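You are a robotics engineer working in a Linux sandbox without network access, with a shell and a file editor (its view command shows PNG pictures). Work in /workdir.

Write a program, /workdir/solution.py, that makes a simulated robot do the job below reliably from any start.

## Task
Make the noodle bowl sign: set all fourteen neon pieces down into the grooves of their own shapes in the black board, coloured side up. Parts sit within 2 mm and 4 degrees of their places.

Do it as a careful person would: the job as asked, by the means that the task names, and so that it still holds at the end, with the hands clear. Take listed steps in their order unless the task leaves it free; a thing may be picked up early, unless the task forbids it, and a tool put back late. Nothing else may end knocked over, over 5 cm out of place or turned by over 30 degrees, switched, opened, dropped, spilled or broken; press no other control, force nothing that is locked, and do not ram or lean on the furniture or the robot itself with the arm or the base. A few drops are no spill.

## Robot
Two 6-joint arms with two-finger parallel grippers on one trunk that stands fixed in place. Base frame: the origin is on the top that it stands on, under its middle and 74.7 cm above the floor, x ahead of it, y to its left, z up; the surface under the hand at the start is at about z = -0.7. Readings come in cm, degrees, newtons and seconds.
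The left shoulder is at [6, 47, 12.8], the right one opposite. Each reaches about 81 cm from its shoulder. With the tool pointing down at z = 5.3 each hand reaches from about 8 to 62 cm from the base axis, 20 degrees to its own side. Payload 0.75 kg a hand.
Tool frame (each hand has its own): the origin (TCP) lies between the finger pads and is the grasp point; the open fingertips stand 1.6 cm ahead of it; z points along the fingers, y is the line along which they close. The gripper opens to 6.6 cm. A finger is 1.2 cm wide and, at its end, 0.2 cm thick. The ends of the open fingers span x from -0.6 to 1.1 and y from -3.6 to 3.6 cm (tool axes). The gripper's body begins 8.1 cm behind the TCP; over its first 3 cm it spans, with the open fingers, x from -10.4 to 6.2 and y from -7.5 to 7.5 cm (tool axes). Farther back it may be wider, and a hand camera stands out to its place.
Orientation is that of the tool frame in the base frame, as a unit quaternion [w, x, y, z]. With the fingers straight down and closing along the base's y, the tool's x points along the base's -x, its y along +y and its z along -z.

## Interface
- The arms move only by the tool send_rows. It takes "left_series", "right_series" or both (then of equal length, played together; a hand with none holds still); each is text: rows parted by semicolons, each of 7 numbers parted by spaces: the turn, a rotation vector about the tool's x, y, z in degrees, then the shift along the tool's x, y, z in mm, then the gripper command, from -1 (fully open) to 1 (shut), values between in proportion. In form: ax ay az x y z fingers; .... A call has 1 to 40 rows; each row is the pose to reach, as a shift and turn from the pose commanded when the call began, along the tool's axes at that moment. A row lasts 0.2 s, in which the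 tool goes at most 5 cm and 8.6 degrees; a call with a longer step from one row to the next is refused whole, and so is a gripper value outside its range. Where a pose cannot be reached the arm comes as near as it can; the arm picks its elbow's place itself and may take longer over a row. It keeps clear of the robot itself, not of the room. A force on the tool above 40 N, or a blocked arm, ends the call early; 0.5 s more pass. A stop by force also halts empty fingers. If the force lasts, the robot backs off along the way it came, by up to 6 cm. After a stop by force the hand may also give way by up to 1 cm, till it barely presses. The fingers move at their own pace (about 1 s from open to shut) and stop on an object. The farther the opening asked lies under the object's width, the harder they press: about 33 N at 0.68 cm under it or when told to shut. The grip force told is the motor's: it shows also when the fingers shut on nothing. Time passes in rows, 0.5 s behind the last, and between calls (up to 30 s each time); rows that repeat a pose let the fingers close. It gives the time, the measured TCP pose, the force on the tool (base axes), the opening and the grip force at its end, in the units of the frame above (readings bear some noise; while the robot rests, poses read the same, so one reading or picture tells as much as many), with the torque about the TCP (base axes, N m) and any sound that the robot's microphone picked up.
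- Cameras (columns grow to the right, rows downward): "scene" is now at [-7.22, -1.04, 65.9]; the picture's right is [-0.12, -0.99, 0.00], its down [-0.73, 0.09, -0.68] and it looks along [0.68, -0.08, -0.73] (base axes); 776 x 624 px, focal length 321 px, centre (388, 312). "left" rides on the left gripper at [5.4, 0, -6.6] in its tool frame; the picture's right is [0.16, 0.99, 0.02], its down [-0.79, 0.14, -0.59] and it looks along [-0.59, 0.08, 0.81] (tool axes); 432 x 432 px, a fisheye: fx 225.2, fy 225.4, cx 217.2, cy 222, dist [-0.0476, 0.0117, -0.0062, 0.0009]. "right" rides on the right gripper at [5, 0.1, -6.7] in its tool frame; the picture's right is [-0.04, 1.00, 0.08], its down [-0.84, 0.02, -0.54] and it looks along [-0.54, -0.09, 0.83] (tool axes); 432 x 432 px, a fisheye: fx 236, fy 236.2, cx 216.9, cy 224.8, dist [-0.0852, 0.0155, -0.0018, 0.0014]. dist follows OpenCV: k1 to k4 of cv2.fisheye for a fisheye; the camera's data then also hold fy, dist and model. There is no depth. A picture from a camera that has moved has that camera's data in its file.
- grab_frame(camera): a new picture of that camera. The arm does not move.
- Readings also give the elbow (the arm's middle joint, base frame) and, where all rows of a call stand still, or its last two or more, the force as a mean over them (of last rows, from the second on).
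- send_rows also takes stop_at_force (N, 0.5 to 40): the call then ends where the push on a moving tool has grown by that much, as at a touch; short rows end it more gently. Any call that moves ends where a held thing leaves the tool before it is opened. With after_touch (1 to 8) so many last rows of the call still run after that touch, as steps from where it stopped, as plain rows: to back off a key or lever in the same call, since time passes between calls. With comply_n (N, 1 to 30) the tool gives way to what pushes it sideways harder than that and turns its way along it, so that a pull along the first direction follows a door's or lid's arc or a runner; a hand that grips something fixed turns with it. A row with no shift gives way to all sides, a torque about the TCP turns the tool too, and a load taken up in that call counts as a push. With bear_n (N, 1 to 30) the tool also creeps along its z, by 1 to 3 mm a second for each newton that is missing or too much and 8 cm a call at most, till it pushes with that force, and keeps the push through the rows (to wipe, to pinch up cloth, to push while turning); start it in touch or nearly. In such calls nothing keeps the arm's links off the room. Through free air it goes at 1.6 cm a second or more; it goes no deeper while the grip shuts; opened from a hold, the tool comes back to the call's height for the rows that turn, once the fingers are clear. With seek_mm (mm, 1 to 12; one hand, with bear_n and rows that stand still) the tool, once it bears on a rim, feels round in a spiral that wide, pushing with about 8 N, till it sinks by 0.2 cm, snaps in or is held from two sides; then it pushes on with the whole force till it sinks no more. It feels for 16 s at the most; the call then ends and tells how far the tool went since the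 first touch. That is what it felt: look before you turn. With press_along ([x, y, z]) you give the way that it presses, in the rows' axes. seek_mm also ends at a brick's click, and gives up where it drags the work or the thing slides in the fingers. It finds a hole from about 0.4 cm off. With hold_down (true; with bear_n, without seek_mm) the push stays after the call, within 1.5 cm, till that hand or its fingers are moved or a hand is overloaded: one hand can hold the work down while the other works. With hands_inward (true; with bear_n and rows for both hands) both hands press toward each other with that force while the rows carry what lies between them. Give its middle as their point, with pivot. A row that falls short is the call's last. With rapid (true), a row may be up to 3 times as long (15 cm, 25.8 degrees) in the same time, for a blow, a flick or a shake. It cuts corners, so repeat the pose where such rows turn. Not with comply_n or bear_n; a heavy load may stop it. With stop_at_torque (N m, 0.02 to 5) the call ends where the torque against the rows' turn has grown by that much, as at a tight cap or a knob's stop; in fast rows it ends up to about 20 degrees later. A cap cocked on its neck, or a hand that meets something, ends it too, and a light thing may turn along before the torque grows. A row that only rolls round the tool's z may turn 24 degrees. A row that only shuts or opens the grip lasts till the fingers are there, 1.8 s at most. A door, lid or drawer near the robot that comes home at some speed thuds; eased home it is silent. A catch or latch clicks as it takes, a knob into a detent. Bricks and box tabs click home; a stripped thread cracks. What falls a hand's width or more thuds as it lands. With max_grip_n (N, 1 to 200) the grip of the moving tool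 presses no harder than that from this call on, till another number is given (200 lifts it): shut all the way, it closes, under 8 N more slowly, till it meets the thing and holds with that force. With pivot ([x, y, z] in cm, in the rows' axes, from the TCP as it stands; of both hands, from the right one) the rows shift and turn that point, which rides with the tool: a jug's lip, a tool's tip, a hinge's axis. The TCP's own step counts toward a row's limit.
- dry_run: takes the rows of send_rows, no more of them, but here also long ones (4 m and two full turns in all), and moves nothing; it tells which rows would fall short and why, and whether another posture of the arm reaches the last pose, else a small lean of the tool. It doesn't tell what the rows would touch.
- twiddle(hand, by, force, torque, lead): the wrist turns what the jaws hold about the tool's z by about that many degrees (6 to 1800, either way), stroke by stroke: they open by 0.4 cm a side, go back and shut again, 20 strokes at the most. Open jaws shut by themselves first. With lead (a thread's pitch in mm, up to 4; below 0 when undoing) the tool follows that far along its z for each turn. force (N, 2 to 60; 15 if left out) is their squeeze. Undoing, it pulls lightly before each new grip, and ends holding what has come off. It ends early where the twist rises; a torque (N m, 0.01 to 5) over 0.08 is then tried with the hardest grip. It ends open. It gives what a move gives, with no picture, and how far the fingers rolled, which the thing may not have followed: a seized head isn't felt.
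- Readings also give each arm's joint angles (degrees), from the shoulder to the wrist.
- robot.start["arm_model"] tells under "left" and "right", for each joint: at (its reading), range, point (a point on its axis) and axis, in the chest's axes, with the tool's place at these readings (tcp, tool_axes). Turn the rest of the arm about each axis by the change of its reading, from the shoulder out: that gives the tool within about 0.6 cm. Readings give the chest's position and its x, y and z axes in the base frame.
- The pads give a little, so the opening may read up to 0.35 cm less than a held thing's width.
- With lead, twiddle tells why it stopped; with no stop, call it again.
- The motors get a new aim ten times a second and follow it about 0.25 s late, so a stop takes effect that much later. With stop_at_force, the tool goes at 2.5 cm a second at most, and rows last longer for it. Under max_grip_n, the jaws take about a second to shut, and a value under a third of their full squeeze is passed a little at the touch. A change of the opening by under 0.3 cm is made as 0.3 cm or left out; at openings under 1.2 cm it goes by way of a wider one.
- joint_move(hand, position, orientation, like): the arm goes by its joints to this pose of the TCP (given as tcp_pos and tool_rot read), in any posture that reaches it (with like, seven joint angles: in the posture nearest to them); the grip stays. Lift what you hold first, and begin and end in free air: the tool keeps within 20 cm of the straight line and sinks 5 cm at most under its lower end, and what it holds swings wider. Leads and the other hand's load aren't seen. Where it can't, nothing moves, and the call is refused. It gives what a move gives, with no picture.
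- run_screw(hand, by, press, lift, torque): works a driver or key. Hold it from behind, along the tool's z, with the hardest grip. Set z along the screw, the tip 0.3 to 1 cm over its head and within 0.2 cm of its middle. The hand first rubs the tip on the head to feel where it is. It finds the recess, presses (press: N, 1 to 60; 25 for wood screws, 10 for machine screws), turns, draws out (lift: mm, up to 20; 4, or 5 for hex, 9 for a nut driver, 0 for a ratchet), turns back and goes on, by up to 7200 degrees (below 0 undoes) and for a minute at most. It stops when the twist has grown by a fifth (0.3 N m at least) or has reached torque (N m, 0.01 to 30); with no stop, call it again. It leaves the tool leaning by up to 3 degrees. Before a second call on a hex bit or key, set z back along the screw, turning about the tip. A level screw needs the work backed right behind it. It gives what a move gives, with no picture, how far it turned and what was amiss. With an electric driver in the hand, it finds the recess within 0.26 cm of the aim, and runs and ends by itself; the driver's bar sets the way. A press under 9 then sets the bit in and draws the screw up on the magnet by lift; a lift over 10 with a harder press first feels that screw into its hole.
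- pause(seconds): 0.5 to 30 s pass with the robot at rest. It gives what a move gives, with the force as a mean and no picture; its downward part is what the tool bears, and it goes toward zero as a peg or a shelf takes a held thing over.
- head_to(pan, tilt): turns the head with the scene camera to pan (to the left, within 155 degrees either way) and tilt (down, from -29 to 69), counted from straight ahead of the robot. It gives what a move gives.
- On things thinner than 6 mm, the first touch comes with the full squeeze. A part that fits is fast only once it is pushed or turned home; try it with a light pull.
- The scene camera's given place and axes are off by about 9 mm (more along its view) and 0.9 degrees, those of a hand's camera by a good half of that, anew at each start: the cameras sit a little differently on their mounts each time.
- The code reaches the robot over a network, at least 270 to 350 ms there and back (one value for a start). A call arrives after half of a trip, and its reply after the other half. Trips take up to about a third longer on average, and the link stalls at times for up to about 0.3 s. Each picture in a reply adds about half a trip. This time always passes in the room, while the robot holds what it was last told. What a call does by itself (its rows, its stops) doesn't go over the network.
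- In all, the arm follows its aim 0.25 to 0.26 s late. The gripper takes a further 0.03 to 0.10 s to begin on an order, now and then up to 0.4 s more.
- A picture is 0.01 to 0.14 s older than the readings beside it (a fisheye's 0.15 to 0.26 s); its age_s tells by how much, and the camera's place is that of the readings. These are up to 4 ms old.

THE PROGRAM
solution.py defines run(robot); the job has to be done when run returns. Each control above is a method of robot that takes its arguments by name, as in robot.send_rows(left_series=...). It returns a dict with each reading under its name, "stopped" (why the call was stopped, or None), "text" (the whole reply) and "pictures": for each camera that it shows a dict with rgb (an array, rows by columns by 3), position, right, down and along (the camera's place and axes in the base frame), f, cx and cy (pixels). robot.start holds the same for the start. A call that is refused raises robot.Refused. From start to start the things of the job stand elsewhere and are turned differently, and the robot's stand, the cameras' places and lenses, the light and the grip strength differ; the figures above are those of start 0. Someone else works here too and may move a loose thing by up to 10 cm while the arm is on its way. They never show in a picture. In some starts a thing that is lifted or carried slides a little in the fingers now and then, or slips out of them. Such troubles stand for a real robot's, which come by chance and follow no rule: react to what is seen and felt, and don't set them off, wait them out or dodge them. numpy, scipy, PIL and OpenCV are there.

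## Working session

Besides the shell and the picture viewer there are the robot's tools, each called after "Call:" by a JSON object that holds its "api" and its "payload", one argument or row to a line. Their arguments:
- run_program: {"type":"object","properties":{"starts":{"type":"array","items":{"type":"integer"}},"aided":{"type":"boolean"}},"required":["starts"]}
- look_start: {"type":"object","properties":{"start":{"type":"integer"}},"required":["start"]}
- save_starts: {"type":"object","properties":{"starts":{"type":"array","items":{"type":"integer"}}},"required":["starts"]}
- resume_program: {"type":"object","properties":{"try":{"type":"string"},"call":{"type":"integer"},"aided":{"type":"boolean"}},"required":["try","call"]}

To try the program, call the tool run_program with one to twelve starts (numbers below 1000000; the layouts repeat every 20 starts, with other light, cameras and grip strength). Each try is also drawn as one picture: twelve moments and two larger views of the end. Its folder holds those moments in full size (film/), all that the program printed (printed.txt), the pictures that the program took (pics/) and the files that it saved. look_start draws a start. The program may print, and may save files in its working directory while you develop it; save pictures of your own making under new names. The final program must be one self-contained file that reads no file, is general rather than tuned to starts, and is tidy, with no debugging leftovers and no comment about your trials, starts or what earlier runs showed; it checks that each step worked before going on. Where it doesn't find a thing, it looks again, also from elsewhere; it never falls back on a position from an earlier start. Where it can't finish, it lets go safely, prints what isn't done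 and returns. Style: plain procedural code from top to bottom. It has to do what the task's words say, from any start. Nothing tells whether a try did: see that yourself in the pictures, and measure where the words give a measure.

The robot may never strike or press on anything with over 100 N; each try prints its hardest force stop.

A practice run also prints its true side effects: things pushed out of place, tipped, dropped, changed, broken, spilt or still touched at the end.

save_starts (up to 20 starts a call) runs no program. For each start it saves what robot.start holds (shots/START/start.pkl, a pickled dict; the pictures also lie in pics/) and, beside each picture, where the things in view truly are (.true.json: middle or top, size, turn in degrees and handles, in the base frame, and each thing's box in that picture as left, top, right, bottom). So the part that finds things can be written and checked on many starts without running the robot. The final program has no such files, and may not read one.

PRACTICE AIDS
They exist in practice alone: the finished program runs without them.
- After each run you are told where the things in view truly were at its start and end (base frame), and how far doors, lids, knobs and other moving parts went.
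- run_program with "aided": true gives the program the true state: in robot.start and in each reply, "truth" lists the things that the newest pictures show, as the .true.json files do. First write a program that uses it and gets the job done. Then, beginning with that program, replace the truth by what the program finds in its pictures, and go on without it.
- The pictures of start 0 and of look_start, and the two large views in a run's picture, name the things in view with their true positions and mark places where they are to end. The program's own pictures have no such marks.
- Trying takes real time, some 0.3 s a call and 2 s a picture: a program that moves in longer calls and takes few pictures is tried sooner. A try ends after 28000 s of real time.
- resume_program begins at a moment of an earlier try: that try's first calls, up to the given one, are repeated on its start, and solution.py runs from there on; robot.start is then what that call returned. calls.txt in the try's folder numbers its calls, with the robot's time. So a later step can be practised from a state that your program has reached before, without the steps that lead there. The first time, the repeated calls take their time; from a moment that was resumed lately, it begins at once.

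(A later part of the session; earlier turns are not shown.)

View /workdir/v/m.png

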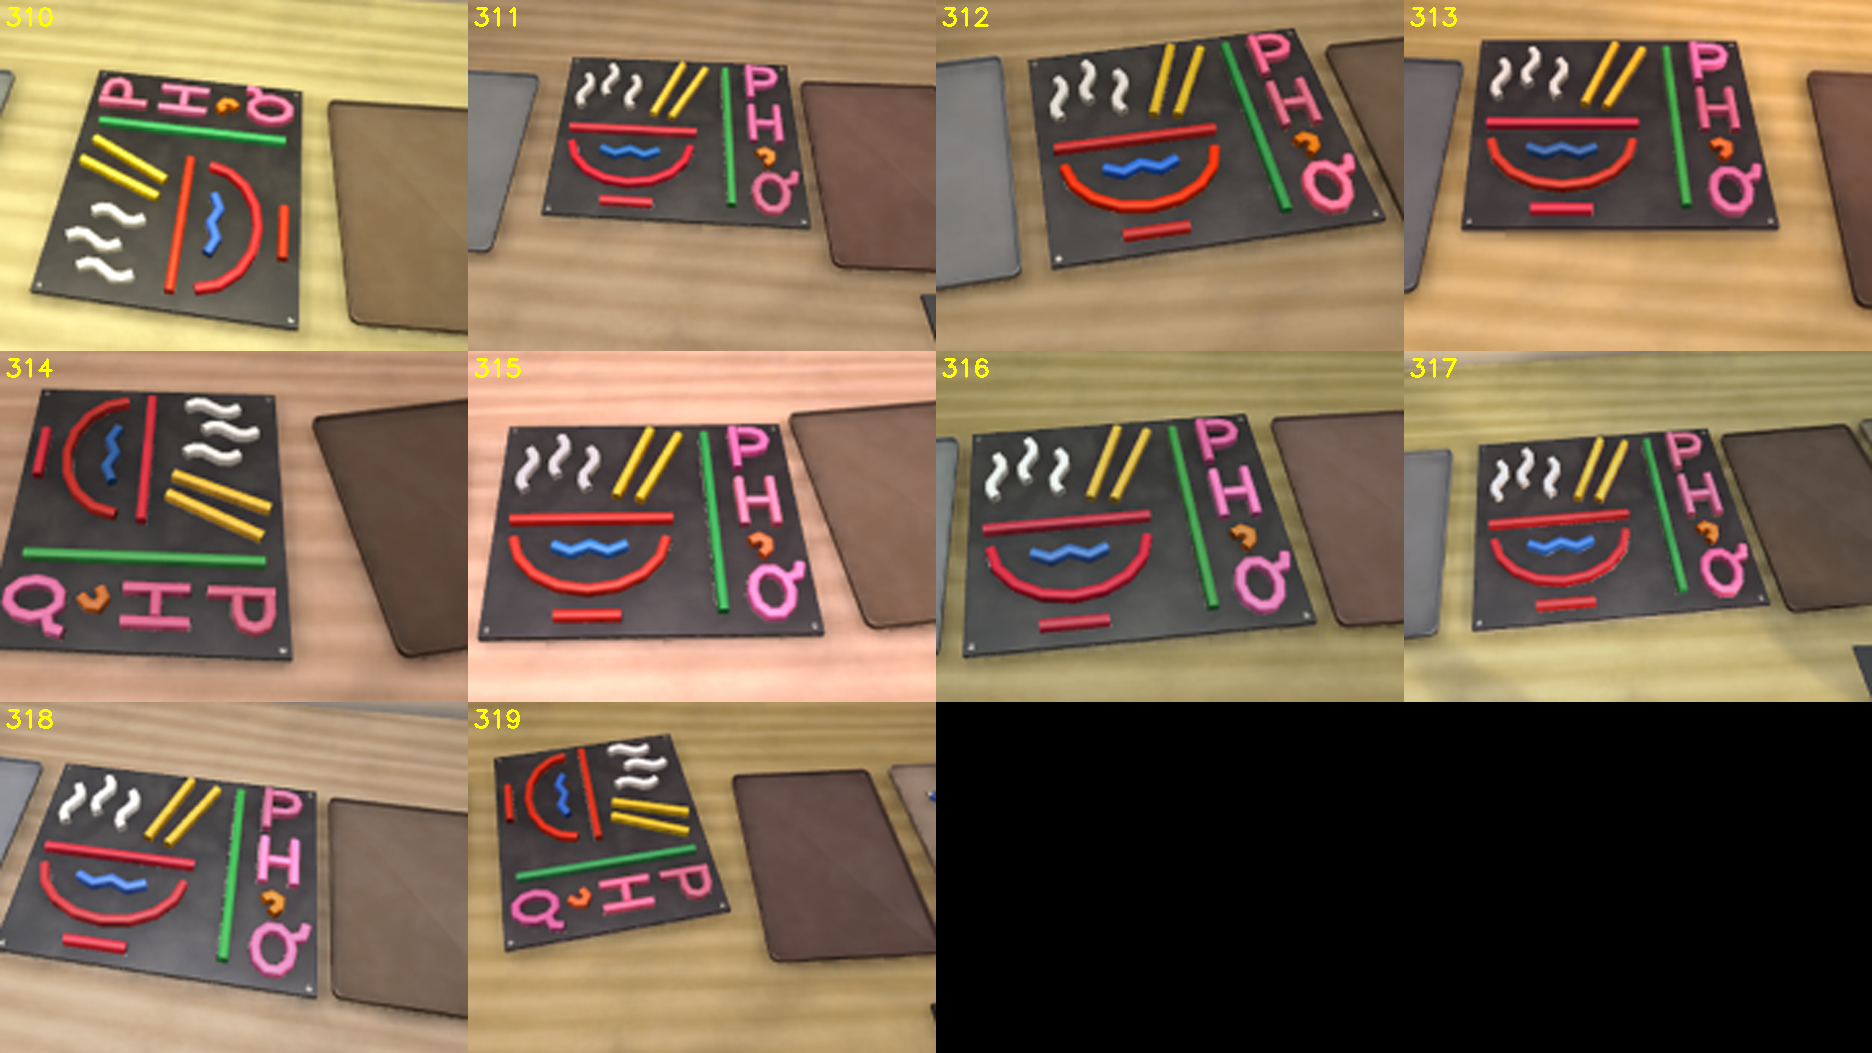

